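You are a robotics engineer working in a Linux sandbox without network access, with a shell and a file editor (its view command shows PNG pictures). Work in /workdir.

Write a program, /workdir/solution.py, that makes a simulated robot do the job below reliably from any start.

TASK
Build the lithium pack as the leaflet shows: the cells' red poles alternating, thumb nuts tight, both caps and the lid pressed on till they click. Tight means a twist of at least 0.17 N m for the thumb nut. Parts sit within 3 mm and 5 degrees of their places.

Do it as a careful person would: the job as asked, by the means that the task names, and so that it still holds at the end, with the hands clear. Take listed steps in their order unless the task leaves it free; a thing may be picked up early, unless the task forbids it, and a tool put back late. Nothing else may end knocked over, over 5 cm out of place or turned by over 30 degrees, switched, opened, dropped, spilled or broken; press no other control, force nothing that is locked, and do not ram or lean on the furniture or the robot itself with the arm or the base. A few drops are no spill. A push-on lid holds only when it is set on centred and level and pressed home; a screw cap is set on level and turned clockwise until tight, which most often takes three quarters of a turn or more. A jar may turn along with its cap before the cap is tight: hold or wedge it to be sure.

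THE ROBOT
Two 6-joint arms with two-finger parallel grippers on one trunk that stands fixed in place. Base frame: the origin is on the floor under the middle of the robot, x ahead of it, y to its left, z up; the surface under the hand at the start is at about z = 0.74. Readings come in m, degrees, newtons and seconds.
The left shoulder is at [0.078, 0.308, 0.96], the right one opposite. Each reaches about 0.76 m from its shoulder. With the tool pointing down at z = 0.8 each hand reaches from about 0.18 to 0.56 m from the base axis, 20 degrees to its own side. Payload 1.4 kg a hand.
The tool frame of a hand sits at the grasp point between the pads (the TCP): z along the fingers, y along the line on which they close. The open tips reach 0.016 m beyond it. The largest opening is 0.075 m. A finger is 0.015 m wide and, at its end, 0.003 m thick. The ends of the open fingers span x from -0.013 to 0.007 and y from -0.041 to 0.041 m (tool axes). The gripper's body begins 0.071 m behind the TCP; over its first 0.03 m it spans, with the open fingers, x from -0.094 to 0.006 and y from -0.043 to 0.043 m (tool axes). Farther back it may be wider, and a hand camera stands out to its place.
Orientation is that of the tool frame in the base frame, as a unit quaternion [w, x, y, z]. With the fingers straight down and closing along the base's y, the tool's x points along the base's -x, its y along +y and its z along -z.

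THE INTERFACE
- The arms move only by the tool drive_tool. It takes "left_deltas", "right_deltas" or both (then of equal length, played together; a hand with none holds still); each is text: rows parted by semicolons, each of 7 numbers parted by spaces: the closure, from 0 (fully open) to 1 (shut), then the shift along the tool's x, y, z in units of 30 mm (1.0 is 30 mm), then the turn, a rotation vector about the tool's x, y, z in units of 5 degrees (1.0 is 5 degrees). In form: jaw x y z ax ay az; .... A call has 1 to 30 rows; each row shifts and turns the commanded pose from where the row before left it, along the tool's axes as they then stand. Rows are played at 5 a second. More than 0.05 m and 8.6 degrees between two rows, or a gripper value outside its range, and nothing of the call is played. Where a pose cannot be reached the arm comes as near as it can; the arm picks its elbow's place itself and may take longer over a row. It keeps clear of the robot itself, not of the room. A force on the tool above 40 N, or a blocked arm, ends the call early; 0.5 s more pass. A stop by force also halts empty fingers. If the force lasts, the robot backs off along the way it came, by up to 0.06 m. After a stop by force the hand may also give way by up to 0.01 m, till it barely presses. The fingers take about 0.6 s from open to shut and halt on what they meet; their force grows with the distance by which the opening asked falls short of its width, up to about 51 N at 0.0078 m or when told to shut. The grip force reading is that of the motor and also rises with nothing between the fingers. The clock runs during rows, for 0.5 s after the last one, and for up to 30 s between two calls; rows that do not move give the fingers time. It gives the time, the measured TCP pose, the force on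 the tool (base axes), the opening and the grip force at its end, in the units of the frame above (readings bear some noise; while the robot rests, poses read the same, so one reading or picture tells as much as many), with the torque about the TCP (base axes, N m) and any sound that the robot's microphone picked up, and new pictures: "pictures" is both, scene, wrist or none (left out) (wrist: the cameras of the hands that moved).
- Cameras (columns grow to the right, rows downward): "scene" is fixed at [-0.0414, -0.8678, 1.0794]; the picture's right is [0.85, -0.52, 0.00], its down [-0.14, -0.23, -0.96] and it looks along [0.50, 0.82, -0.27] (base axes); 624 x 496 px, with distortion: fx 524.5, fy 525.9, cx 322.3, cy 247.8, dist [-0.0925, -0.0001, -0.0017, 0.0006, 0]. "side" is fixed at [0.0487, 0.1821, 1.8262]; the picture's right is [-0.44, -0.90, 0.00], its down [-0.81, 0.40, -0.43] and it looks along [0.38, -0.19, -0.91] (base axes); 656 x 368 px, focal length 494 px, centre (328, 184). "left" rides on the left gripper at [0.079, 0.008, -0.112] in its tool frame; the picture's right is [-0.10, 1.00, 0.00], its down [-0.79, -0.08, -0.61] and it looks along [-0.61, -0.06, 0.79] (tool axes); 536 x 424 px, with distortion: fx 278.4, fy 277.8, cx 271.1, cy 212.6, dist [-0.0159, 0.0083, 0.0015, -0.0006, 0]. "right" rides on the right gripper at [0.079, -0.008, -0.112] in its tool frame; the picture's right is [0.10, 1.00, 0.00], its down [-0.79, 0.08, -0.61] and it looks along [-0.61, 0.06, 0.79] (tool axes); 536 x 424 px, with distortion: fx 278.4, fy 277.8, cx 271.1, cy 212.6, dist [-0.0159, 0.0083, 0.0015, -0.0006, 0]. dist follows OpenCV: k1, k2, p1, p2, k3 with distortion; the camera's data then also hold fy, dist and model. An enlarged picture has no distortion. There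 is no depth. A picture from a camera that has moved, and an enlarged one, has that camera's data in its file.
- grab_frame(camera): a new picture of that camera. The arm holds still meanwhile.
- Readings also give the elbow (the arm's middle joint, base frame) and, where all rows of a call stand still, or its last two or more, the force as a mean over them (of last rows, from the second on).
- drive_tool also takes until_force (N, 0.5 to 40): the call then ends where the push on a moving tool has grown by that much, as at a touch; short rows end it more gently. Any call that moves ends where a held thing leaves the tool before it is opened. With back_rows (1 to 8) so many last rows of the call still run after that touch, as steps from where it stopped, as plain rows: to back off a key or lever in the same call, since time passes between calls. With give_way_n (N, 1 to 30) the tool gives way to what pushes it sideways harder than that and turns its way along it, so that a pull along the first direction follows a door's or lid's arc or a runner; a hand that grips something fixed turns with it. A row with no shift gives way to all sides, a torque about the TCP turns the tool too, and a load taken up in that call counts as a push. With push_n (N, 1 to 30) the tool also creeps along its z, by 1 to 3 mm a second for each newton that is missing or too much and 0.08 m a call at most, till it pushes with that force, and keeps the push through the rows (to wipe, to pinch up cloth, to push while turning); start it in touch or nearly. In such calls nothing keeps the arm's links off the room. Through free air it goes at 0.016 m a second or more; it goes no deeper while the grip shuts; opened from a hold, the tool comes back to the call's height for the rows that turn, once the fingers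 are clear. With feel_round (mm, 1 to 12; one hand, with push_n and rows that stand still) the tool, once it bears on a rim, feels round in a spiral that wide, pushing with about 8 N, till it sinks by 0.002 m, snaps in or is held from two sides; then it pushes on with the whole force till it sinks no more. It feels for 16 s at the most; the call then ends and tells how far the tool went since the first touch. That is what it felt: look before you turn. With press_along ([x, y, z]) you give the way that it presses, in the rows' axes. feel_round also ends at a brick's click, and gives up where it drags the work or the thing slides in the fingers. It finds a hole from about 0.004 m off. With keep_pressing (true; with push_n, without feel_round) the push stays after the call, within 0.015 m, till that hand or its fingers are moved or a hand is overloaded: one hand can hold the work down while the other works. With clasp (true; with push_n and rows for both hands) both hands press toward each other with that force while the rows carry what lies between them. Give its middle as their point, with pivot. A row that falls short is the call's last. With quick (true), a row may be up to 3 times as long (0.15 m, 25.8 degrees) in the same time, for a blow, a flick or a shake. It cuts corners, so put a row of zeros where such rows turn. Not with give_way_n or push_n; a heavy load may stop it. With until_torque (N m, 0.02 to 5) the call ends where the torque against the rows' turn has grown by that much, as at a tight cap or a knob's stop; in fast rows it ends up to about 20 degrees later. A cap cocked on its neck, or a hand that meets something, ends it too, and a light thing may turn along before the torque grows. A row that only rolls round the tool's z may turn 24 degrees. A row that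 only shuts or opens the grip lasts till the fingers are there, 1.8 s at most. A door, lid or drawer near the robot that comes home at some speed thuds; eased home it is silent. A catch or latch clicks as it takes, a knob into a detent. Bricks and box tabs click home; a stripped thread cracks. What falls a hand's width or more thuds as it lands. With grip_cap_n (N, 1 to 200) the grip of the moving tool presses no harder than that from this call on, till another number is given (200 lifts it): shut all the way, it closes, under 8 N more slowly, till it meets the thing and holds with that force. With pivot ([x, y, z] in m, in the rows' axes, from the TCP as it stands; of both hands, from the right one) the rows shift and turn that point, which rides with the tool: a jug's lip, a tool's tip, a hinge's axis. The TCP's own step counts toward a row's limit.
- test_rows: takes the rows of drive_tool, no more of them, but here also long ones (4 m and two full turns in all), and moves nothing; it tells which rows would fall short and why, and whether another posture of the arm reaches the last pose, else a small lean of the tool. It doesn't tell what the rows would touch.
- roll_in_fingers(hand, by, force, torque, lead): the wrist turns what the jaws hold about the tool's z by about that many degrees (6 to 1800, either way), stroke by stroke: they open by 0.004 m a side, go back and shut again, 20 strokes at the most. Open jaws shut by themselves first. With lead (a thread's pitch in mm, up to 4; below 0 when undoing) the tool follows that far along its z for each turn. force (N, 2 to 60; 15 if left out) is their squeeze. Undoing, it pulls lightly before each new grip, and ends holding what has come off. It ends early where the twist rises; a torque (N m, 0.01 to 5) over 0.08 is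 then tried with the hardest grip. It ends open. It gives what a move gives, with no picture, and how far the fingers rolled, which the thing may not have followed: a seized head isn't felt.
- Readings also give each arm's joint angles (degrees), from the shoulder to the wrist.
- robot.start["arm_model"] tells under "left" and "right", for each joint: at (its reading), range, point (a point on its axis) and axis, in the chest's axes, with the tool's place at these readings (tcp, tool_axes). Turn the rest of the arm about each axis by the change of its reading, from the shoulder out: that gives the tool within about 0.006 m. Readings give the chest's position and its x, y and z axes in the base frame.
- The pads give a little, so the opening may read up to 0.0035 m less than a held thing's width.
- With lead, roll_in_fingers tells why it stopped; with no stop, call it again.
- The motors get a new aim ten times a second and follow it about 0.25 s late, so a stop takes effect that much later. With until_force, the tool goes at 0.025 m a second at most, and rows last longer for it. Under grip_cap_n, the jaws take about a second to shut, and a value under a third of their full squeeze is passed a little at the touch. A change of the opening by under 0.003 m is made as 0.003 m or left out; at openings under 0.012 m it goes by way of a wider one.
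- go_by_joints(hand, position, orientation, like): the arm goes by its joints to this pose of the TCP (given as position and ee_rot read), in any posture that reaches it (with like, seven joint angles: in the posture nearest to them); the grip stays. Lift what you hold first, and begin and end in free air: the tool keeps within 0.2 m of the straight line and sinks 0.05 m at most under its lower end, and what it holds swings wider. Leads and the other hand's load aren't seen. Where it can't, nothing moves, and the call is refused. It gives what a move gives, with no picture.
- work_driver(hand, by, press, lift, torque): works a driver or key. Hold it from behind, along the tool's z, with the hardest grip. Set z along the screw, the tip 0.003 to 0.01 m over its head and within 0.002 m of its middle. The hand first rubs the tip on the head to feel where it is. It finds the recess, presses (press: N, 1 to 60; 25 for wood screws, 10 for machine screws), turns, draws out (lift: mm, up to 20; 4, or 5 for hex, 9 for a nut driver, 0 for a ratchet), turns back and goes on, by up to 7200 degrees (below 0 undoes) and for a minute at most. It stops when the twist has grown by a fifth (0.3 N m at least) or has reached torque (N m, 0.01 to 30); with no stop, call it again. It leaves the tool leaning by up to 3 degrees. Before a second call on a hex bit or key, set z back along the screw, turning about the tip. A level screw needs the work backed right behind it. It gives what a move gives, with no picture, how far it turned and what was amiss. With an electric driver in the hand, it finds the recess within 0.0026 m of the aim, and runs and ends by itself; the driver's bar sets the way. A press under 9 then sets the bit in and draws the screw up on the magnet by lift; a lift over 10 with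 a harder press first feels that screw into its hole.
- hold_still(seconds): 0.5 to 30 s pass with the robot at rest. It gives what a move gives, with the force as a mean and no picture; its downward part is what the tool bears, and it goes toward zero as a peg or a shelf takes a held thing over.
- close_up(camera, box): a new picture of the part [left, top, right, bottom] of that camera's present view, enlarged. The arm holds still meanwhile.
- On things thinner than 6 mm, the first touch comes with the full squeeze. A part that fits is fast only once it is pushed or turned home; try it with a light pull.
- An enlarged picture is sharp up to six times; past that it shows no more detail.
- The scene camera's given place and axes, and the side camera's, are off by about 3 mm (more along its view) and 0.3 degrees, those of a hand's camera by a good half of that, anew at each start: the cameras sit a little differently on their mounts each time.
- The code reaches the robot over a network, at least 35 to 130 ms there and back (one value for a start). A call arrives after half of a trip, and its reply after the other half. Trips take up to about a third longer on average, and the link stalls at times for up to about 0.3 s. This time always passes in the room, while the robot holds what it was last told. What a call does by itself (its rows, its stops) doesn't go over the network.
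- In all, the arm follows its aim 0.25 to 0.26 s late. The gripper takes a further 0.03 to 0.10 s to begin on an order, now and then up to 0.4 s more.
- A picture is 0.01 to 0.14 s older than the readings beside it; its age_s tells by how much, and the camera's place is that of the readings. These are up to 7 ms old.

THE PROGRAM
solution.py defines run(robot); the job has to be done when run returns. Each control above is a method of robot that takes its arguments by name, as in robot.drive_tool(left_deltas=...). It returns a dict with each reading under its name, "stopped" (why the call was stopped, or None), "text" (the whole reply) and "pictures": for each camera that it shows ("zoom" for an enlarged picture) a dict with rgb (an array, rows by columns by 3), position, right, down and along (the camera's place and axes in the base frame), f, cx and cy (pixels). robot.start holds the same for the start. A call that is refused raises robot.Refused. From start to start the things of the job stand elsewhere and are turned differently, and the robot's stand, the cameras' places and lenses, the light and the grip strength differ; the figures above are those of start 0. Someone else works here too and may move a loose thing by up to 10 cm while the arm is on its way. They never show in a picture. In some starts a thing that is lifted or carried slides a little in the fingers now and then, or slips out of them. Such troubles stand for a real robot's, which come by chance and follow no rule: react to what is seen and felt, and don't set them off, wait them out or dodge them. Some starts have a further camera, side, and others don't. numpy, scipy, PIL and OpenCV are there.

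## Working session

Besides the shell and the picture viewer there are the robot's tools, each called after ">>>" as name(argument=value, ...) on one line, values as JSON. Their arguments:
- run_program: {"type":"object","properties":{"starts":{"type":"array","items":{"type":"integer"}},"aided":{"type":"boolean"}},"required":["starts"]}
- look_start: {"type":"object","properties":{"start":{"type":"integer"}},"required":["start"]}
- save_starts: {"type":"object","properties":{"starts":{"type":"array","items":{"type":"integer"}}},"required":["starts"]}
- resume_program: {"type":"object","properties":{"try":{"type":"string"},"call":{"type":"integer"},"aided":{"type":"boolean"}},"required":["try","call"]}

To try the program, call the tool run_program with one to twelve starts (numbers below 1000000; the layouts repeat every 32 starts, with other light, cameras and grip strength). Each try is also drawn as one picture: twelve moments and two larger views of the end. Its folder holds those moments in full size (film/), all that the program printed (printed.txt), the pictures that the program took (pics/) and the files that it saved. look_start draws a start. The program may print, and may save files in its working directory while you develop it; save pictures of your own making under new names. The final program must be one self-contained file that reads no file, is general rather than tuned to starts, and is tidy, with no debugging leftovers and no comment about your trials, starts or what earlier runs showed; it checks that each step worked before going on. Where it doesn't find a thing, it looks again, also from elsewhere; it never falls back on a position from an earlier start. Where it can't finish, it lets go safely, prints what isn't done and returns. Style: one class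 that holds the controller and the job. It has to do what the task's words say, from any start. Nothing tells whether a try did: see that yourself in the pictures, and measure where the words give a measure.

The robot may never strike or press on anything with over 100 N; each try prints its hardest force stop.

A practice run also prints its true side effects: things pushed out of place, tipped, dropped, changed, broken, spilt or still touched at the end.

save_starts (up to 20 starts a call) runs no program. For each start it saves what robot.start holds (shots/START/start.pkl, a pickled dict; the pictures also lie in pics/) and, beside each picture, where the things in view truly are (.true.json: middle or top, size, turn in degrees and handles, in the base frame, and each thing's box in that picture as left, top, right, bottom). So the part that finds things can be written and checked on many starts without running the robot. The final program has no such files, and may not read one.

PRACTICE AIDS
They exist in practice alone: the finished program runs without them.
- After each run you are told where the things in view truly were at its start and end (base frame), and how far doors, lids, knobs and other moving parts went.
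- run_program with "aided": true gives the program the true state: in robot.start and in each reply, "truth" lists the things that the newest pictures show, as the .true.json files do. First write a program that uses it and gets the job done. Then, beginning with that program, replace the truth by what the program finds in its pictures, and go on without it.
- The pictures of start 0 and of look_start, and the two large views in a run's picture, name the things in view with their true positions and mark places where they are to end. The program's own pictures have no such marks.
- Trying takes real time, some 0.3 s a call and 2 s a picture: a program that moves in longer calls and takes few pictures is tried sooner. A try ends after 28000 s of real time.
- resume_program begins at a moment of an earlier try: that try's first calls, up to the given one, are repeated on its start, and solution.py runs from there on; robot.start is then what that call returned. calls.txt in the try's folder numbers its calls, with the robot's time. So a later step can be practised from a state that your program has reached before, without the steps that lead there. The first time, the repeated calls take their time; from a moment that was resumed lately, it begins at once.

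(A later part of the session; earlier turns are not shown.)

```bash
cd /workdir && ls && wc -l src/*.py && cat src/10_head.py src/20_colour.py
```

```text
__pycache__
dev.py
devrun.py
kin.py
lab
lg.sh
make.sh
mont.py
off.py
pack.py
pics
runs
shots
sl.sh
solution.py
src
start0
t1.py
t10.py
t11.py
t12.py
t13.py
t14.py
t2.py
t20.py
t21.py
t22.py
t23.py
t3.py
t30.py
t31.py
t32.py
t33.py
t34.py
t4.py
t5.py
t6.py
t7.py
t8.py
t9.py
tmp
  130 src/10_head.py
   41 src/20_colour.py
  168 src/30_shapes.py
   45 src/35_job.py
  122 src/40_picture.py
  444 src/60_class.py
  146 src/70_motion.py
  149 src/75_plan.py
  295 src/80_job.py
    3 src/90_run.py
 1543 total
"""Builds the lithium pack of the leaflet, guided by the two hand cameras.

Every part has a solid model that is fitted to the edges in the pictures.  One Kalman
filter holds the parts' poses together with the arms' errors (joint offsets, sag, camera
mounts), so each picture tells both where the parts are and where the hand truly is.
The job is a list of transfers: choose a hand and a grasp, look, pick, line up, set down, check.
"""
from itertools import product
from operator import attrgetter
from types import SimpleNamespace as Record

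import cv2
import numpy as np
from numpy.linalg import inv, norm, solve
from scipy.spatial.transform import Rotation

MM, DEG = 0.001, np.pi / 180
TABLE = 0.74
X, Y, Z = np.eye(3)


# ---------------------------------------------------------------- rigid motions

def rigid(shift=(0, 0, 0), turn=(0, 0, 0)):
    """4x4 poses from shifts and rotation vectors."""
    shift, turn = np.broadcast_arrays(np.asarray(shift, float), np.asarray(turn, float))
    pose = np.zeros(shift.shape[:-1] + (4, 4))
    pose[..., :3, :3] = Rotation.from_rotvec(turn.reshape(-1, 3).copy()).as_matrix().reshape(shift.shape + (3,))
    pose[..., :3, 3], pose[..., 3, 3] = shift, 1
    return pose


def motion(step):
    return rigid(step[..., :3], step[..., 3:])


def twist(pose):
    """Shift and rotation vector of a pose; the inverse of motion()."""
    return np.r_[pose[:3, 3], Rotation.from_matrix(pose[:3, :3]).as_rotvec()]


def adjoint(pose):
    """Carries a small motion from a pose's own axes over to its parent's."""
    axes = pose[:3, :3]
    return np.block([[axes, np.cross(pose[:3, 3], axes.T).T], [0 * axes, axes]])


def apply(pose, points):
    return points @ np.swapaxes(pose[..., :3, :3], -1, -2) + pose[..., None, :3, 3]


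def planar(x, y, z=0.0, yaw=0.0):
    return rigid(np.stack(np.broadcast_arrays(x, y, z), -1), np.multiply.outer(yaw, Z))


def heading(pose):
    return np.arctan2(pose[..., 1, 0], pose[..., 0, 0])


def raised(pose, height):
    return rigid(height * Z) @ pose


def blend(first, last, shares):
    """Poses on the straight way between two."""
    return first @ motion(np.multiply.outer(shares, twist(inv(first) @ last)))


def scatter(*sigmas):
    """A covariance from six standard deviations, in mm and degrees."""
    return np.diag(np.square(np.array(sigmas) * np.repeat([MM, DEG], 3)))


# ---------------------------------------------------------------- the arm

DOWN = rigid(turn=np.pi * Y)
LINKS = [((0, 0, 0), Z), ((0.02, 0, 0), Y), ((0, 0, 0.264), Y), ((0.245, 0, 0.06), Y),
         ((0, 0, -0.074), X), ((0, 0, 0), Z)]
AXES = np.array([axis for _, axis in LINKS])
FLANGE = DOWN @ rigid((0.044, 0, 0.1663))
LIMITS = np.array([[-140, -80, -68, -178, -80, -118], [140, 118, 85, -2, 80, 118]]) * DEG
SOFT_ENDS = np.array([1, 1, 1, 0, 1, -0.1])
STIFFNESS = np.array([80, 75, 70, 15, 11, 11])


def chain(base, joints):
    """The frames of the six joints and, last, of the tool."""
    frames = [rigid(base)]
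    for k, (shift, axis) in enumerate(LINKS):
        frames.append(frames[-1] @ rigid(shift, joints[..., k, None] * axis))
    return np.stack(frames[1:] + [frames[-1] @ FLANGE], -3)


def joints_for(base, pose):
    """Joint angles for a tool pose; they leave LIMITS where it is out of reach."""
    wrist = pose @ inv(FLANGE)
    x, y, z = np.moveaxis(wrist[..., :3, 3] - base, -1, 0)
    swing = np.arctan2(y, x)
    ahead = np.cos(swing)[..., None] * wrist[..., 0, :3] + np.sin(swing)[..., None] * wrist[..., 1, :3]
    aside = np.cos(swing)[..., None] * wrist[..., 1, :3] - np.sin(swing)[..., None] * wrist[..., 0, :3]
    pitch = np.arctan2(ahead[..., 2], wrist[..., 2, 2])
    upper, fore, drop = norm(LINKS[2][0]), norm(LINKS[3][0]), norm(LINKS[4][0])
    out, up = np.hypot(x, y) - LINKS[1][0][0] + drop * np.sin(pitch), z + drop * np.cos(pitch)
    span = np.hypot(out, up)
    shoulder = np.arctan2(out, up) - np.arccos(np.clip((upper**2 + span**2 - fore**2) / (2 * upper * span), -1, 1))
    elbow = (np.arccos(np.clip((span**2 - upper**2 - fore**2) / (2 * upper * fore), -1, 1))
             - np.arctan2(LINKS[3][0][0], LINKS[3][0][2]))
    return np.stack([swing, shoulder, elbow, pitch - shoulder - elbow, -np.arcsin(np.clip(aside[..., 2], -1, 1)),
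                     np.arctan2(aside[..., 0], aside[..., 1])], -1)


def leeway(joints):
    """How far the nearest joint is from its end."""
    return np.minimum(joints - LIMITS[0], LIMITS[1] - joints).min(-1)


def torques(frames, point, weight):
    """What a weight at a point puts on each joint."""
    axes = (frames[..., :6, :3, :3] @ AXES[..., None])[..., 0]
    return -weight * np.cross(axes, point[..., None, :] - frames[..., :6, :3, 3])[..., 2]


def own_torques(frames):
    """What the arm's own weight puts on each joint."""
    at = frames[..., :3, 3]
    lumps = [((at[..., 1, :] + at[..., 2, :]) / 2, 8.8, 1), ((at[..., 2, :] + at[..., 3, :]) / 2, 6.9, 2),
             (at[..., 4, :] + 0.04 * frames[..., 4, :3, 0], 4.9, 3), (at[..., 5, :] - 0.065 * frames[..., 5, :3, 2], 8.8, 5)]
    return sum(torques(frames, point, weight) * (np.arange(6) <= last) for point, weight, last in lumps)


# ---------------------------------------------------------------- colours

# Paints as mixtures over (log red/green, log blue/green, log brightness), relative to the table: mean, spread.
COLOURS = {
    "table": [(0.00, 0.00, 0.00, 0.022, 0.03, 0.19), (0.04, -0.04, -0.32, 0.025, 0.035, 0.23)],
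    "blue": [(-0.06, 0.21, -0.08, 0.04, 0.045, 0.2), (-0.18, 0.37, -0.17, 0.06, 0.06, 0.26), (-0.37, 0.53, -0.19, 0.08, 0.07, 0.26)],
    "red": [(0.35, 0.11, 0.08, 0.12, 0.035, 0.16), (0.85, 0.12, -0.05, 0.2, 0.05, 0.18), (0.70, 0.00, -0.53, 0.16, 0.05, 0.2)],
    "dark": [(0.02, 0.01, -1.25, 0.03, 0.05, 0.26), (-0.02, 0.12, -0.86, 0.03, 0.045, 0.27), (-0.02, 0.13, -0.45, 0.03, 0.04, 0.2)],
    "yellow": [(0.17, -0.55, -0.29, 0.05, 0.08, 0.23), (0.15, -0.38, -0.35, 0.035, 0.07, 0.23), (0.03, -0.31, 0.05, 0.035, 0.08, 0.19)],
    "brown": [(0.36, -0.20, -0.28, 0.06, 0.035, 0.27), (0.47, -0.25, -0.54, 0.06, 0.04, 0.2), (0.20, -0.16, -0.25, 0.04, 0.045, 0.3)],
    "orange": [(0.62, -0.47, -0.19, 0.05, 0.06, 0.28), (0.53, -0.39, 0.04, 0.05, 0.07, 0.18)],
    "white": [(-0.04, 0.10, 0.25, 0.022, 0.03, 0.17), (0.00, 0.09, -0.12, 0.03, 0.03, 0.22)],
    "green": [(-0.18, 0.02, -0.61, 0.05, 0.06, 0.28), (-0.59, 0.02, -0.41, 0.14, 0.04, 0.2), (-0.44, -0.04, -0.81, 0.15, 0.04, 0.18)],
}
PAINTS = list(COLOURS)
LEVELS, DIMMEST, BRIGHTEST = 64, np.log(0.08), np.log(2.4)


def colour_table():
    """For each quantised colour, how well each paint explains it (0 to 1)."""
    level = DIMMEST + (np.arange(LEVELS, dtype=np.float32) + 0.5) / LEVELS * (BRIGHTEST - DIMMEST)
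    red, green, blue = (axis.ravel() for axis in np.meshgrid(level, level, level, indexing="ij"))
    features = np.c_[red - green, blue - green, np.maximum(np.maximum(red, green), blue)].astype(np.float32)
    odds = np.zeros((len(features), len(PAINTS)), np.float32)
    for k, paint in enumerate(PAINTS):
        for mean, spread in np.float32(COLOURS[paint]).reshape(-1, 2, 3):
            odds[:, k] += (1 + np.square((features - mean) / spread).sum(1) / 5) ** -4 / spread.prod()
    return (odds / (odds.max(1, keepdims=True) + 1)) ** 0.7


LIKENESS = colour_table()


def shades(rgb, table_colour):
    """Each pixel's row in LIKENESS."""
    level = np.log(np.arange(256)[:, None] / table_colour + np.exp(DIMMEST))
    level = np.clip((level - DIMMEST) / (BRIGHTEST - DIMMEST) * LEVELS, 0, LEVELS - 1).astype(np.int32)
    smooth = cv2.GaussianBlur(rgb, (0, 0), 0.7)
    return (level[smooth[..., 0], 0] * LEVELS + level[smooth[..., 1], 1]) * LEVELS + level[smooth[..., 2], 2]
```

```bash
cd /workdir && cat src/30_shapes.py src/35_job.py src/40_picture.py
```

```text
# ---------------------------------------------------------------- shapes (mm; origin under the middle)

def prism(low, high, paint):
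    """A convex solid between two polygons: corners, face planes, and edges with their two faces."""
    corners, n = np.vstack([low, high]) * MM, len(low)
    i, j = np.arange(n), np.roll(np.arange(n), -1)
    normals = np.vstack([np.cross(corners[j + n] - corners[i], corners[i + n] - corners[j]),
                         np.cross(corners[i], corners[j]).sum(0), np.cross(corners[i + n], corners[j + n]).sum(0)])
    middles = np.vstack([(corners[i] + corners[j] + corners[i + n] + corners[j + n]) / 4, corners[0], corners[n]])
    normals *= (np.sign(((middles - corners.mean(0)) * normals).sum(1)) / norm(normals, axis=1))[:, None]
    edges = np.vstack([np.c_[i, j, i, 0 * i + n], np.c_[i + n, j + n, i, 0 * i + n + 1], np.c_[j, j + n, j, i]])
    facets = np.vstack([np.c_[i, j, j + n, i], np.c_[i, j + n, i + n, i], np.c_[0 * i, i, j, 0 * i + n],
                        np.c_[0 * i + n, i + n, j + n, 0 * i + n + 1]])
    return Record(corners=corners, normals=normals, offsets=(middles * normals).sum(1), edges=edges,
                  facets=facets, paint=PAINTS.index(paint))


def rectangle(x0, x1, y0, y1, z):
    return np.array([(x0, y0, z), (x1, y0, z), (x1, y1, z), (x0, y1, z)])


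def block(dx, dy, z0, z1, paint, x=0, y=0, taper=0):
    return prism(*(rectangle(x - dx / 2 + t, x + dx / 2 - t, y - dy / 2 + t, y + dy / 2 - t, z)
                   for z, t in ((z0, 0), (z1, taper))), paint)


def drum(width, z0, z1, paint, x=0, y=0, taper=0, sides=24):
    angle = np.arange(sides) * 2 * np.pi / sides
    return prism(*(np.c_[x + r * np.cos(angle), y + r * np.sin(angle), 0 * angle + z]
                   for z, r in ((z0, width / 2), (z1, width / 2 - taper))), paint)


def assemble(solids):
    """Joins solids into one shape, so that all its corners and edges are handled at once."""
    first = np.cumsum([0] + [len(s.corners) for s in solids])
    faces = np.cumsum([0] + [len(s.normals) for s in solids])
    return Record(solids=solids, first=first[:-1], corners=np.vstack([s.corners for s in solids]),
                  normals=np.vstack([s.normals for s in solids]), offsets=np.concatenate([s.offsets for s in solids]),
                  edges=np.vstack([s.edges + [c, c, f, f] for s, c, f in zip(solids, first, faces)]))


def skin(solids, count=90):
    """Points spread over the outer surface, as rows of place, normal, area and paint."""
    dice, rows = np.random.default_rng(0), []
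    for paint in {s.paint for s in solids}:
        mine = [s for s in solids if s.paint == paint]
        facets = np.vstack([s.corners[s.facets[:, :3]] for s in mine])
        normals = np.vstack([s.normals[s.facets[:, 3]] for s in mine])
        areas = norm(np.cross(facets[:, 1] - facets[:, 0], facets[:, 2] - facets[:, 0]), axis=1) / 2
        tries = 20 * count
        pick = dice.choice(len(areas), tries, p=areas / areas.sum())
        points = (dice.dirichlet(np.ones(3), tries)[..., None] * facets[pick]).sum(1)
        off = points + 0.6 * MM * normals[pick]
        outer = np.flatnonzero(~np.any([(off @ s.normals.T < s.offsets).all(1) for s in solids], 0))
        area = areas.sum() * len(outer) / tries
        kept = outer[:int(np.clip(area / 1e-4, count / 3, 3 * count)) if len(solids) > 3 else 2 * count]
        rows.append(np.c_[points[kept], normals[pick[kept]], np.full((len(kept), 2), [area / len(kept), paint])])
    return np.vstack(rows)


def case_solids():
    solids = [block(188, 90, 4, 5, "dark")]
    for side in (-1, 1):
        for dx, dy, x, y in ((195.2, 4, 0, side * 46.6), (4, 89.2, side * 95.6, 0)):
            solids += [block(dx, dy, 1.2, 67, "dark", x, y), block(dx, dy, 67, 68, "dark", x, y, taper=1)]
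        solids += [block(203, 3.9, 54, 57.5, "dark", 0, side * 50.55), block(3.9, 97.2, 54, 57.5, "dark", side * 99.55)]
        for x in BAYS:
            solids += [block(37, 4.1, 3, 66.7, "dark", x, side * 42.55), block(37, 4.1, 66.7, 68, "dark", x, side * 42.55, 1.3)]
    for k, x in enumerate(BAYS):
        solids += [block(30, 0.5, 17.7, 45.7, ("red", "dark")[k % 2], x, -48.85), block(16.6, 0.1, 29.7, 33.7, "white", x, -49.15)]
        solids += [block(4, 0.1, 23.4, 40, "white", x, -49.16)] * (k % 2 == 0)
    return solids


def cell_solids():
    solids = [block(36, 80, 1.5, 100, "blue"), block(32, 75.6, 100, 100.5, "white")]
    for side, paint in ((-1, "red"), (1, "dark")):
        solids += [block(29.6, 26.7, 100.5, 102.5, paint, 0, side * 24.5), drum(17, 102.5, 105, "white", 0, side * 25),
                   drum(6, 105, 115, "white", 0, side * 25, sides=12)]
    return solids


def cap_solids(paint):
    return [drum(22, 0.8, 18.5, paint), drum(22, 18.5, 21, paint, taper=1), drum(20, 21, 22, paint, taper=2.5)]


def gripper_solids(opening):
    """The fingers and the part of the body that the hand camera sees."""
    half, solids = opening / MM / 2, []
    for side in (-1, 1):
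        cuts = [rectangle(back, front, side * (half + inner), side * (half + outer), z) for back, front, inner, outer, z in
                ((-7, 5.2, 0.4, 3.25, 15.65), (-30.7, 5.7, 1.15, 7.5, -11), (-73.7, 6, 4.9, 26.6, -58))]
        solids += [prism(cuts[0], cuts[1], "dark"), prism(cuts[1], cuts[2], "dark")]
    return solids + [block(106, max(2 * half + 52, 96), -125, -57, "dark", -45)]


BAYS = (-75, -25, 25, 75)
SOLIDS = {
    "case": case_solids(),
    "cell": cell_solids(),
    "rack": [block(168, 100, 0.5, 8, "brown")] + [block(6, 96, 8, 20, "brown", x + dx) for x in (-55, 0, 55) for dx in (-10, 10)],
    "lid": [block(79.4, 14.4, 87.3, 111, "green")] + [block(189.5, 0.3, 3.1, 19.1, "green", 0, y) for y in (-52.8, 52.8)],
    "spacer": [block(12, 88, 0, 62, "yellow")],
    "bar": [block(72.4, 20.3, 0.5, 2, "brown"), block(17, 20.5, 2, 12.5, "orange"), block(17, 20.5, 12.5, 14, "orange", taper=1.5)]
    + [drum(7, 2, 2.05, "table", x, sides=16) for x in (-25, 25)],
    "nut": [drum(15, 1, 13, "yellow"), drum(21.5, 13, 24, "yellow")],
    "red cap": cap_solids("red"),
    "black cap": cap_solids("dark"),
    "body": [block(330, 900, 785, 836, "dark")],
}
# How a kind is first spotted: its telling paint, the place of that patch and the patch's radius.
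SIGNS = {"case": ("dark", (0, 0, 40), 50), "cell": ("red", (0, -24.5, 102.5), 14), "rack": ("yellow", (0, 0, 50), 50),
         "lid": ("green", (0, 0, 100), 22), "spacer": ("yellow", (0, 0, 35), 30), "bar": ("orange", (0, 0, 10), 10),
         "nut": ("yellow", (0, 0, 16), 11), "red cap": ("red", (0, 0, 12), 11), "black cap": ("dark", (0, 0, 12), 11)}
# What stands in the way of a hand: boxes of length, width, foot, top, x and y.
BOXES = {
    "case": [(203, 12, 0, 68, 0, y) for y in (-46.5, 46.5)] + [(8, 105, 0, 68, x, 0) for x in (-97.5, 97.5)],
    "cell": [(36, 80, 0, 104, 0, 0)] + [(6, 6, 104, 115, 0, y) for y in (-25, 25)],
    "rack": [(168, 100, 0, 20, 0, 0)],
    "lid": [(205, 107, 0, 87, 0, 0), (80, 14, 87, 111, 0, 0)],
    "spacer": [(12, 88, 0, 62, 0, 0)],
    "bar": [(72, 20, 0, 2, 0, 0), (17, 20, 2, 14, 0, 0)],
    "nut": [(20, 20, 0, 24, 0, 0)],
    "red cap": [(20, 20, 0, 22, 0, 0)],
    "black cap": [(20, 20, 0, 22, 0, 0)],
    "pack": [(203, 105, 0, 68, 0, 0), (186, 80, 68, 135, 0, 0)],
    "body": [(334, 910, 530, 840, 0, 0), (120, 120, 700, 1700, 0, 0)] + [(120, 120, 800, 1400, 60, y) for y in (-300, 300)],
}
ROUND = ("nut", "red cap", "black cap")
SMALL = ROUND + ("bar",)


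def hand_balls(opening):
    """The hand as balls in the tool frame, like the camera's SIGHT: rows of centre and radius."""
    half, balls = opening / MM / 2, []
    for z, back, thick in ((14, -7, 3.5), (8, -12, 4), (0, -19, 5), (-10, -28, 7), (-22, -39, 12), (-36, -52, 17), (-52, -68, 24)):
        for x in np.linspace(6 - thick / 2, back + thick / 2, 3 if z > -5 else 4):
            balls += [(x, side * (half + thick / 2), z, thick / 2) for side in (-1, 1)]
    wide = max(half + 12, 32)
    balls += [(x, y, -80, 16) for x in (-80, -55, -30, -8) for y in np.linspace(-wide, wide, 4)]
    balls += [(-44, 0, z, 36) for z in (-115, -150, -185)] + [(x, 0, -125, 8) for x in (10, 30, 50, 70)] + [(90, 0, -122, 22)]
    return np.array(balls) * MM


SIGHT = np.linspace((0.079, 0, -0.112, 0.004), (0.012, 0, -0.002, 0.004), 12)


def box_points(boxes):
    """A held thing as points along the edges of its boxes."""
    points = []
    for dx, dy, z0, z1, x, y in boxes:
        steps = [np.linspace(a, b, int((b - a) / 25) + 2) for a, b in ((x - dx / 2, x + dx / 2), (y - dy / 2, y + dy / 2), (z0, z1))]
        points += [p for p in product(*steps) if sum(v in (s[0], s[-1]) for v, s in zip(p, steps)) >= 2]
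    return np.array(points) * MM


def footprint(kind):
    """Half the length and width that a kind takes up on the table."""
    return np.max([(abs(x) + dx / 2, abs(y) + dy / 2) for dx, dy, _, _, x, y in BOXES[kind]], 0) * MM


def apart(kind, poses, other_kind, other_pose):
    """The gap between two footprints on the table."""
    between = inv(other_pose) @ poses
    axes, shift, mine, other = between[..., :2, :2], between[..., :2, 3], footprint(kind), footprint(other_kind)
    return np.maximum(abs(shift) - other - abs(axes) @ mine, abs(shift[..., None, :] @ axes)[..., 0, :] - mine - other @ abs(axes)).max(-1)


# ---------------------------------------------------------------- the pack, and how its parts are gripped

STOCK = {"case": 1, "rack": 1, "cell": 4, "lid": 1, "spacer": 3, "bar": 3, "nut": 6, "red cap": 1, "black cap": 1}
FLOOR = 5
STUDS = np.array([[0, -25, 105], [0, 25, 105]]) * MM
# The leaflet's steps: kind, and x, y, z (mm) and yaw in the case.  The marks are on its -y wall, with + at the -x end.
LEAFLET = ([("spacer", x, 0, FLOOR, 0) for x in (-50, 0, 50)]
           + [("cell", x, 0, FLOOR, yaw) for x, yaw in ((-75, 0), (25, 0), (-25, 180), (75, 180))]
           + [("bar", x, y, FLOOR + 105, 0) for x, y in ((-50, 25), (0, -25), (50, 25))]
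           + [("nut", x, y, FLOOR + 107, 0) for x, y in ((-75, 25), (-25, 25), (-25, -25), (25, -25), (25, 25), (75, 25))]
           + [("red cap", -75, -25, FLOOR + 105, 0), ("black cap", 75, -25, FLOOR + 105, 0), ("lid", 0, 0, 57.5, 0)])


def grip(sides, tip, bite, turns, gap=5, entry=0, rise=0, weight=0.0, tilts=(0, 10, 20, 30, 40, 50), skews=((0, 0),)):
    """A kind's grasps, from its sides (yaw, width, cost, x, y) and the fingertips' height and bite on it.

    It looks the same in so many turns.  The fingers open by gap on each side.  Its seat takes it from entry
    above, and it clears the pack at rise.  Where it is hard to reach, the closing fingers may skew and lean it."""
    grasps = [Record(pose=planar(x * MM, y * MM, (tip + bite / 2 * np.cos(tilt * DEG) + 5 * np.sin(tilt * DEG)) * MM, yaw * DEG)
                     @ rigid(turn=-tilt * DEG * Y) @ DOWN @ rigid((bite / 2 - 16) * MM * Z),
                     width=width * MM, tilt=tilt, cost=cost) for yaw, width, cost, x, y in sides for tilt in tilts]
    middle = rigid((tip + bite / 2) * MM * Z)
    return Record(grasps=grasps, turns=planar(0, 0, 0, np.arange(turns) * 2 * np.pi / turns), bite=bite * MM, gap=gap * MM,
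                  entry=entry * MM, rise=max(entry + 10, rise) * MM, weight=weight,
                  skews=[middle @ rigid(turn=skew * DEG * Z) @ rigid(turn=lean * DEG * Y) @ inv(middle) for skew, lean in skews],
                  **{name + "s": np.array([getattr(g, name) for g in grasps]) for name in ("pose", "width", "tilt", "cost")})


GRIPS = {
    "case": grip([(yaw, 8, 0, 97.5, 0) for yaw in (90, -90)] + [(yaw, 12, 1, x, 46.5) for yaw in (0, 180) for x in (-25, 25)],
                 48, 20, 2, gap=8, tilts=(0, 15, 30)),
    "spacer": grip([(90, 12, 0, 0, 0)], 42, 20, 2, gap=7, entry=64),
    "cell": grip([(yaw, 36, 0, 0, 0) for yaw in (90, -90)], 73, 27, 1, gap=4, entry=64, rise=120, weight=5.7,
                 skews=list(product((0, 20, -20), (0, 10, -10, 20, -20)))),
    "bar": grip([(90, 17, 0, 0, 0), (0, 20.5, 2.5, 0, 0)], 3.5, 10, 2, entry=10, skews=[(skew, 0) for skew in (0, 20, -20)]),
    "nut": grip([(0, 21.5, 0, 0, 0)], 15, 9, 24, entry=8.5),
    "red cap": grip([(0, 22, 0, 0, 0)], 8, 14, 24, entry=10),
    "black cap": grip([(0, 22, 0, 0, 0)], 8, 14, 24, entry=10),
    "lid": grip([(0, 14.4, 0, 0, 0)], 90, 21, 2, gap=7, entry=11, rise=85, weight=1.5, tilts=(0, 10, 20, 30, 40, 50, 60),
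                skews=[(skew, 0) for skew in (0, 20, -20, 35, -35, 50, -50)]),
}
CLICKING, TIGHT = ("red cap", "black cap", "lid"), 0.22
ON_NUT = raised(GRIPS["nut"].poses[0], 1.5 * MM)


# ---------------------------------------------------------------- pictures

def project(lens, points):
    return points[..., :2] / np.maximum(points[..., 2:], 1e-3) * lens[:2] + lens[2:]


def pick(image, pixels):
    """An image's values at the nearest pixels, and which of them lie inside it."""
    column, row = np.moveaxis(np.rint(np.clip(pixels, -9, 9999)).astype(np.int32), -1, 0)
    height, width = image.shape[:2]
    inside = (column >= 0) & (column < width) & (row >= 0) & (row < height)
    return image[np.clip(row, 0, height - 1), np.clip(column, 0, width - 1)], inside


def render(lens, window, items, scale=1):
    """Casts rays at (shape, pose) items: owner, paint and inverse depth of each pixel of a window."""
    lens, (low, high) = lens * scale, np.ceil(np.multiply(window, scale)).astype(int)
    size = tuple(high - low)[::-1]
    scene = Record(low=low, scale=scale, owner=np.full(size, -1, np.int8), paint=np.zeros(size, np.int8), near=np.zeros(size, np.float32))
    columns, rows = (((np.arange(low[k], high[k]) - lens[2 + k]) / lens[k]).astype(np.float32) for k in (0, 1))
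    for number, (shape, pose) in enumerate(items):
        pixels = np.clip(project(lens, apply(pose, shape.corners)) - low, -1, 9999)
        starts = np.maximum(np.minimum.reduceat(pixels, shape.first).astype(int), 0)
        ends = np.minimum(np.maximum.reduceat(pixels, shape.first).astype(int) + 1, high - low)
        for k in np.flatnonzero((ends > starts).all(1)):
            solid, (x0, y0), (x1, y1) = shape.solids[k], starts[k], ends[k]
            normals = solid.normals @ pose[:3, :3].T
            offsets = solid.offsets + normals @ pose[:3, 3] + 1e-9
            slopes = (normals / offsets[:, None]).astype(np.float32)[..., None, None]
            near = slopes[:, 0] * columns[x0:x1] + (slopes[:, 1] * rows[y0:y1, None] + slopes[:, 2])
            enter, leave = near[offsets < 0].min(0, initial=1e3), near[offsets > 0].max(0, initial=0)
            box = np.s_[y0:y1, x0:x1]
            hit = (enter >= leave) & (enter > scene.near[box])
            scene.near[box][hit], scene.owner[box][hit], scene.paint[box][hit] = enter[hit], number, solid.paint
    return scene


def outline(view, shape, pose, scene, blocked, reach):
    """Points on a shape's visible edges, with their normals in the picture and the paints on both sides.

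    The shape is the scene's first item.  A point is sharp where the paint changes across it."""
    facing = shape.normals @ inv(pose)[:3, 3] > shape.offsets
    left, right = facing[shape.edges[:, 2]], facing[shape.edges[:, 3]]
    crease = (shape.normals[shape.edges[:, 2]] * shape.normals[shape.edges[:, 3]]).sum(1) < 0.85
    edges = shape.edges[(left != right) | (left & crease)]
    pixels = project(view.lens, apply(pose, shape.corners))
    along = pixels[edges[:, 1]] - pixels[edges[:, 0]]
    length = norm(along, axis=1) + 1e-9
    counts = np.clip(np.rint(length / 5), 1, 100).astype(int) * (length > 1)
    which = np.repeat(np.arange(len(edges)), counts)
    share = ((np.arange(len(which)) - np.repeat(np.cumsum(counts) - counts, counts) + 0.5) / counts[which])[:, None]
    points = shape.corners[edges[which, 0]] * (1 - share) + shape.corners[edges[which, 1]] * share
    normals = along[which, ::-1] * [-1, 1] / length[which, None]
    seen = apply(pose, points)
    pixels = project(view.lens, seen)[:, None]
    across = (pixels + SIDES[:, None] * max(1, reach / 8) * normals[:, None]) * scene.scale - scene.low
    beside = pixels * scene.scale - scene.low + [[-1.1], [1.1]] * normals[:, None]
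    paints, inside = pick(scene.paint, across)
    sharp = np.ptp(pick(scene.paint, beside)[0], axis=1) > 0
    keep = (inside.all(1) & (pick(scene.owner, beside)[0] == 0).any(1) & (sharp | (np.ptp(paints[:, 2:6], axis=1) == 0))
            & (pick(scene.near, beside)[0].min(1) * (seen[:, 2] * (1 - 1.5 / scene.scale / view.lens[0]) - 0.4 * MM) < 1)
            & ~pick(blocked, pixels + [[-reach - 1], [0], [reach + 1]] * normals[:, None])[0].any(1))
    return Record(points=points[keep], normals=normals[keep], paints=paints[keep], sharp=sharp[keep])


SIDES = np.array([-4.3, -3.3, -2.3, -1.3, 1.3, 2.3, 3.3, 4.3])
NEARNESS = np.array([0.15, 0.25, 0.3, 0.3])


def find_edges(view, marks, pose, reach):
    """Where the picture's edge lies along each normal (pixels), and whether one was found.

    The paints choose the edge, and the steepest change of colour near it gives its exact place."""
    pixels, normals = project(view.lens, apply(pose, marks.points))[:, None], marks.normals[:, None]
    step = max(1, reach / 8)
    half = int(np.ceil(reach / step))
    profile = pick(view.shades, pixels + np.arange(-half - 4, half + 5)[:, None] * step * normals)[0]
    profile = profile[:, np.arange(2 * half + 1)[:, None] + np.rint(SIDES).astype(int) + 4]
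    likeness = LIKENESS[profile, marks.paints[:, None]]
    inner = np.maximum(marks.paints[:, 3], marks.paints[:, 4])[:, None, None]
    likeness = np.where(marks.paints[:, None] == 0, (likeness + 1 - LIKENESS[profile, inner]) / 2, likeness)
    merit = (likeness[..., :4] @ NEARNESS) * (likeness[..., 4:] @ NEARNESS[::-1]) * (1 - np.linspace(-0.5, 0.5, 2 * half + 1)**2)
    chosen = marks.sharp & (merit.max(1) > 0.25)
    found, shift = chosen | (reach < 4), chosen * (merit.argmax(1) - half) * step
    fine = np.arange(-4, 4.1, 0.5)
    line = pixels + (shift[:, None] + fine * step)[..., None] * normals
    colours = sum(cv2.remap(view.rgb, (line + side * normals[..., ::-1] * [1, -1]).astype(np.float32), None,
                            cv2.INTER_LINEAR, borderMode=cv2.BORDER_REPLICATE) for side in (-1.5, -0.5, 0.5, 1.5)) / 4
    slope, fine = norm(colours[:, 2:] - colours[:, :-2], axis=2), fine[1:-1]
    row, peak = np.arange(len(slope)), (slope * np.exp(-fine**2 / 12))[:, 1:-1].argmax(1) + 1
    for _ in range(2):
        peak = np.clip(peak + np.sign(slope[row, peak + 1] - slope[row, peak - 1]).astype(int)
                       * (slope[row, peak] < np.maximum(slope[row, peak + 1], slope[row, peak - 1])), 1, len(fine) - 2)
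    before, top, after = slope[row, peak - 1], slope[row, peak], slope[row, peak + 1]
    found &= (top >= before) & (top >= after) & (top > np.where(marks.sharp, 9, 4))
    shift = shift + step * (fine[peak] + 0.25 * (before - after) / np.minimum(before - 2 * top + after, -1e-6))
    return shift + (pixels * normals).sum((1, 2)), found


def agreement(view, points, poses, blocked):
    """How many pixels a thing explains at each pose, less those it contradicts, and how many it covers."""
    seen = apply(poses, points[:, :3])
    eyes = -(poses[..., None, :3, 3] @ poses[..., :3, :3])[..., 0, :]
    facing = np.maximum(eyes @ points[:, 3:6].T - (points[:, :3] * points[:, 3:6]).sum(1), 0)
    shade, inside = pick(np.where(blocked, -1, view.shades), project(view.lens, seen))
    area = facing * points[:, 6] * view.lens[0]**2 / np.maximum(seen[..., 2], 0.03)**3
    covered = area * (inside & (shade >= 0))
    return (covered * (LIKENESS[shade, points[:, 7].astype(int)] - 0.4)).sum(-1), covered.sum(-1), area.sum(-1)


def best_step(merit, spread, count=500):
    """The small motion of most merit, by ever narrower random sampling within a covariance."""
    dice = np.random.default_rng(0)
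    values, vectors = np.linalg.eigh(spread)
    basis, best = vectors * np.sqrt(np.maximum(values, 0)), np.zeros((1, 6))
    for width in (1, 0.35, 0.15, 0.07, 0.03):
        tries = np.vstack([best, best[dice.integers(len(best), size=count)] + width * dice.normal(size=(count, 6))])
        scores = merit(tries @ basis.T)
        best, count = tries[np.argsort(-scores + 0.004 * abs(scores) * np.square(tries).sum(1))[:12]], 160
    return basis @ best[0]
```

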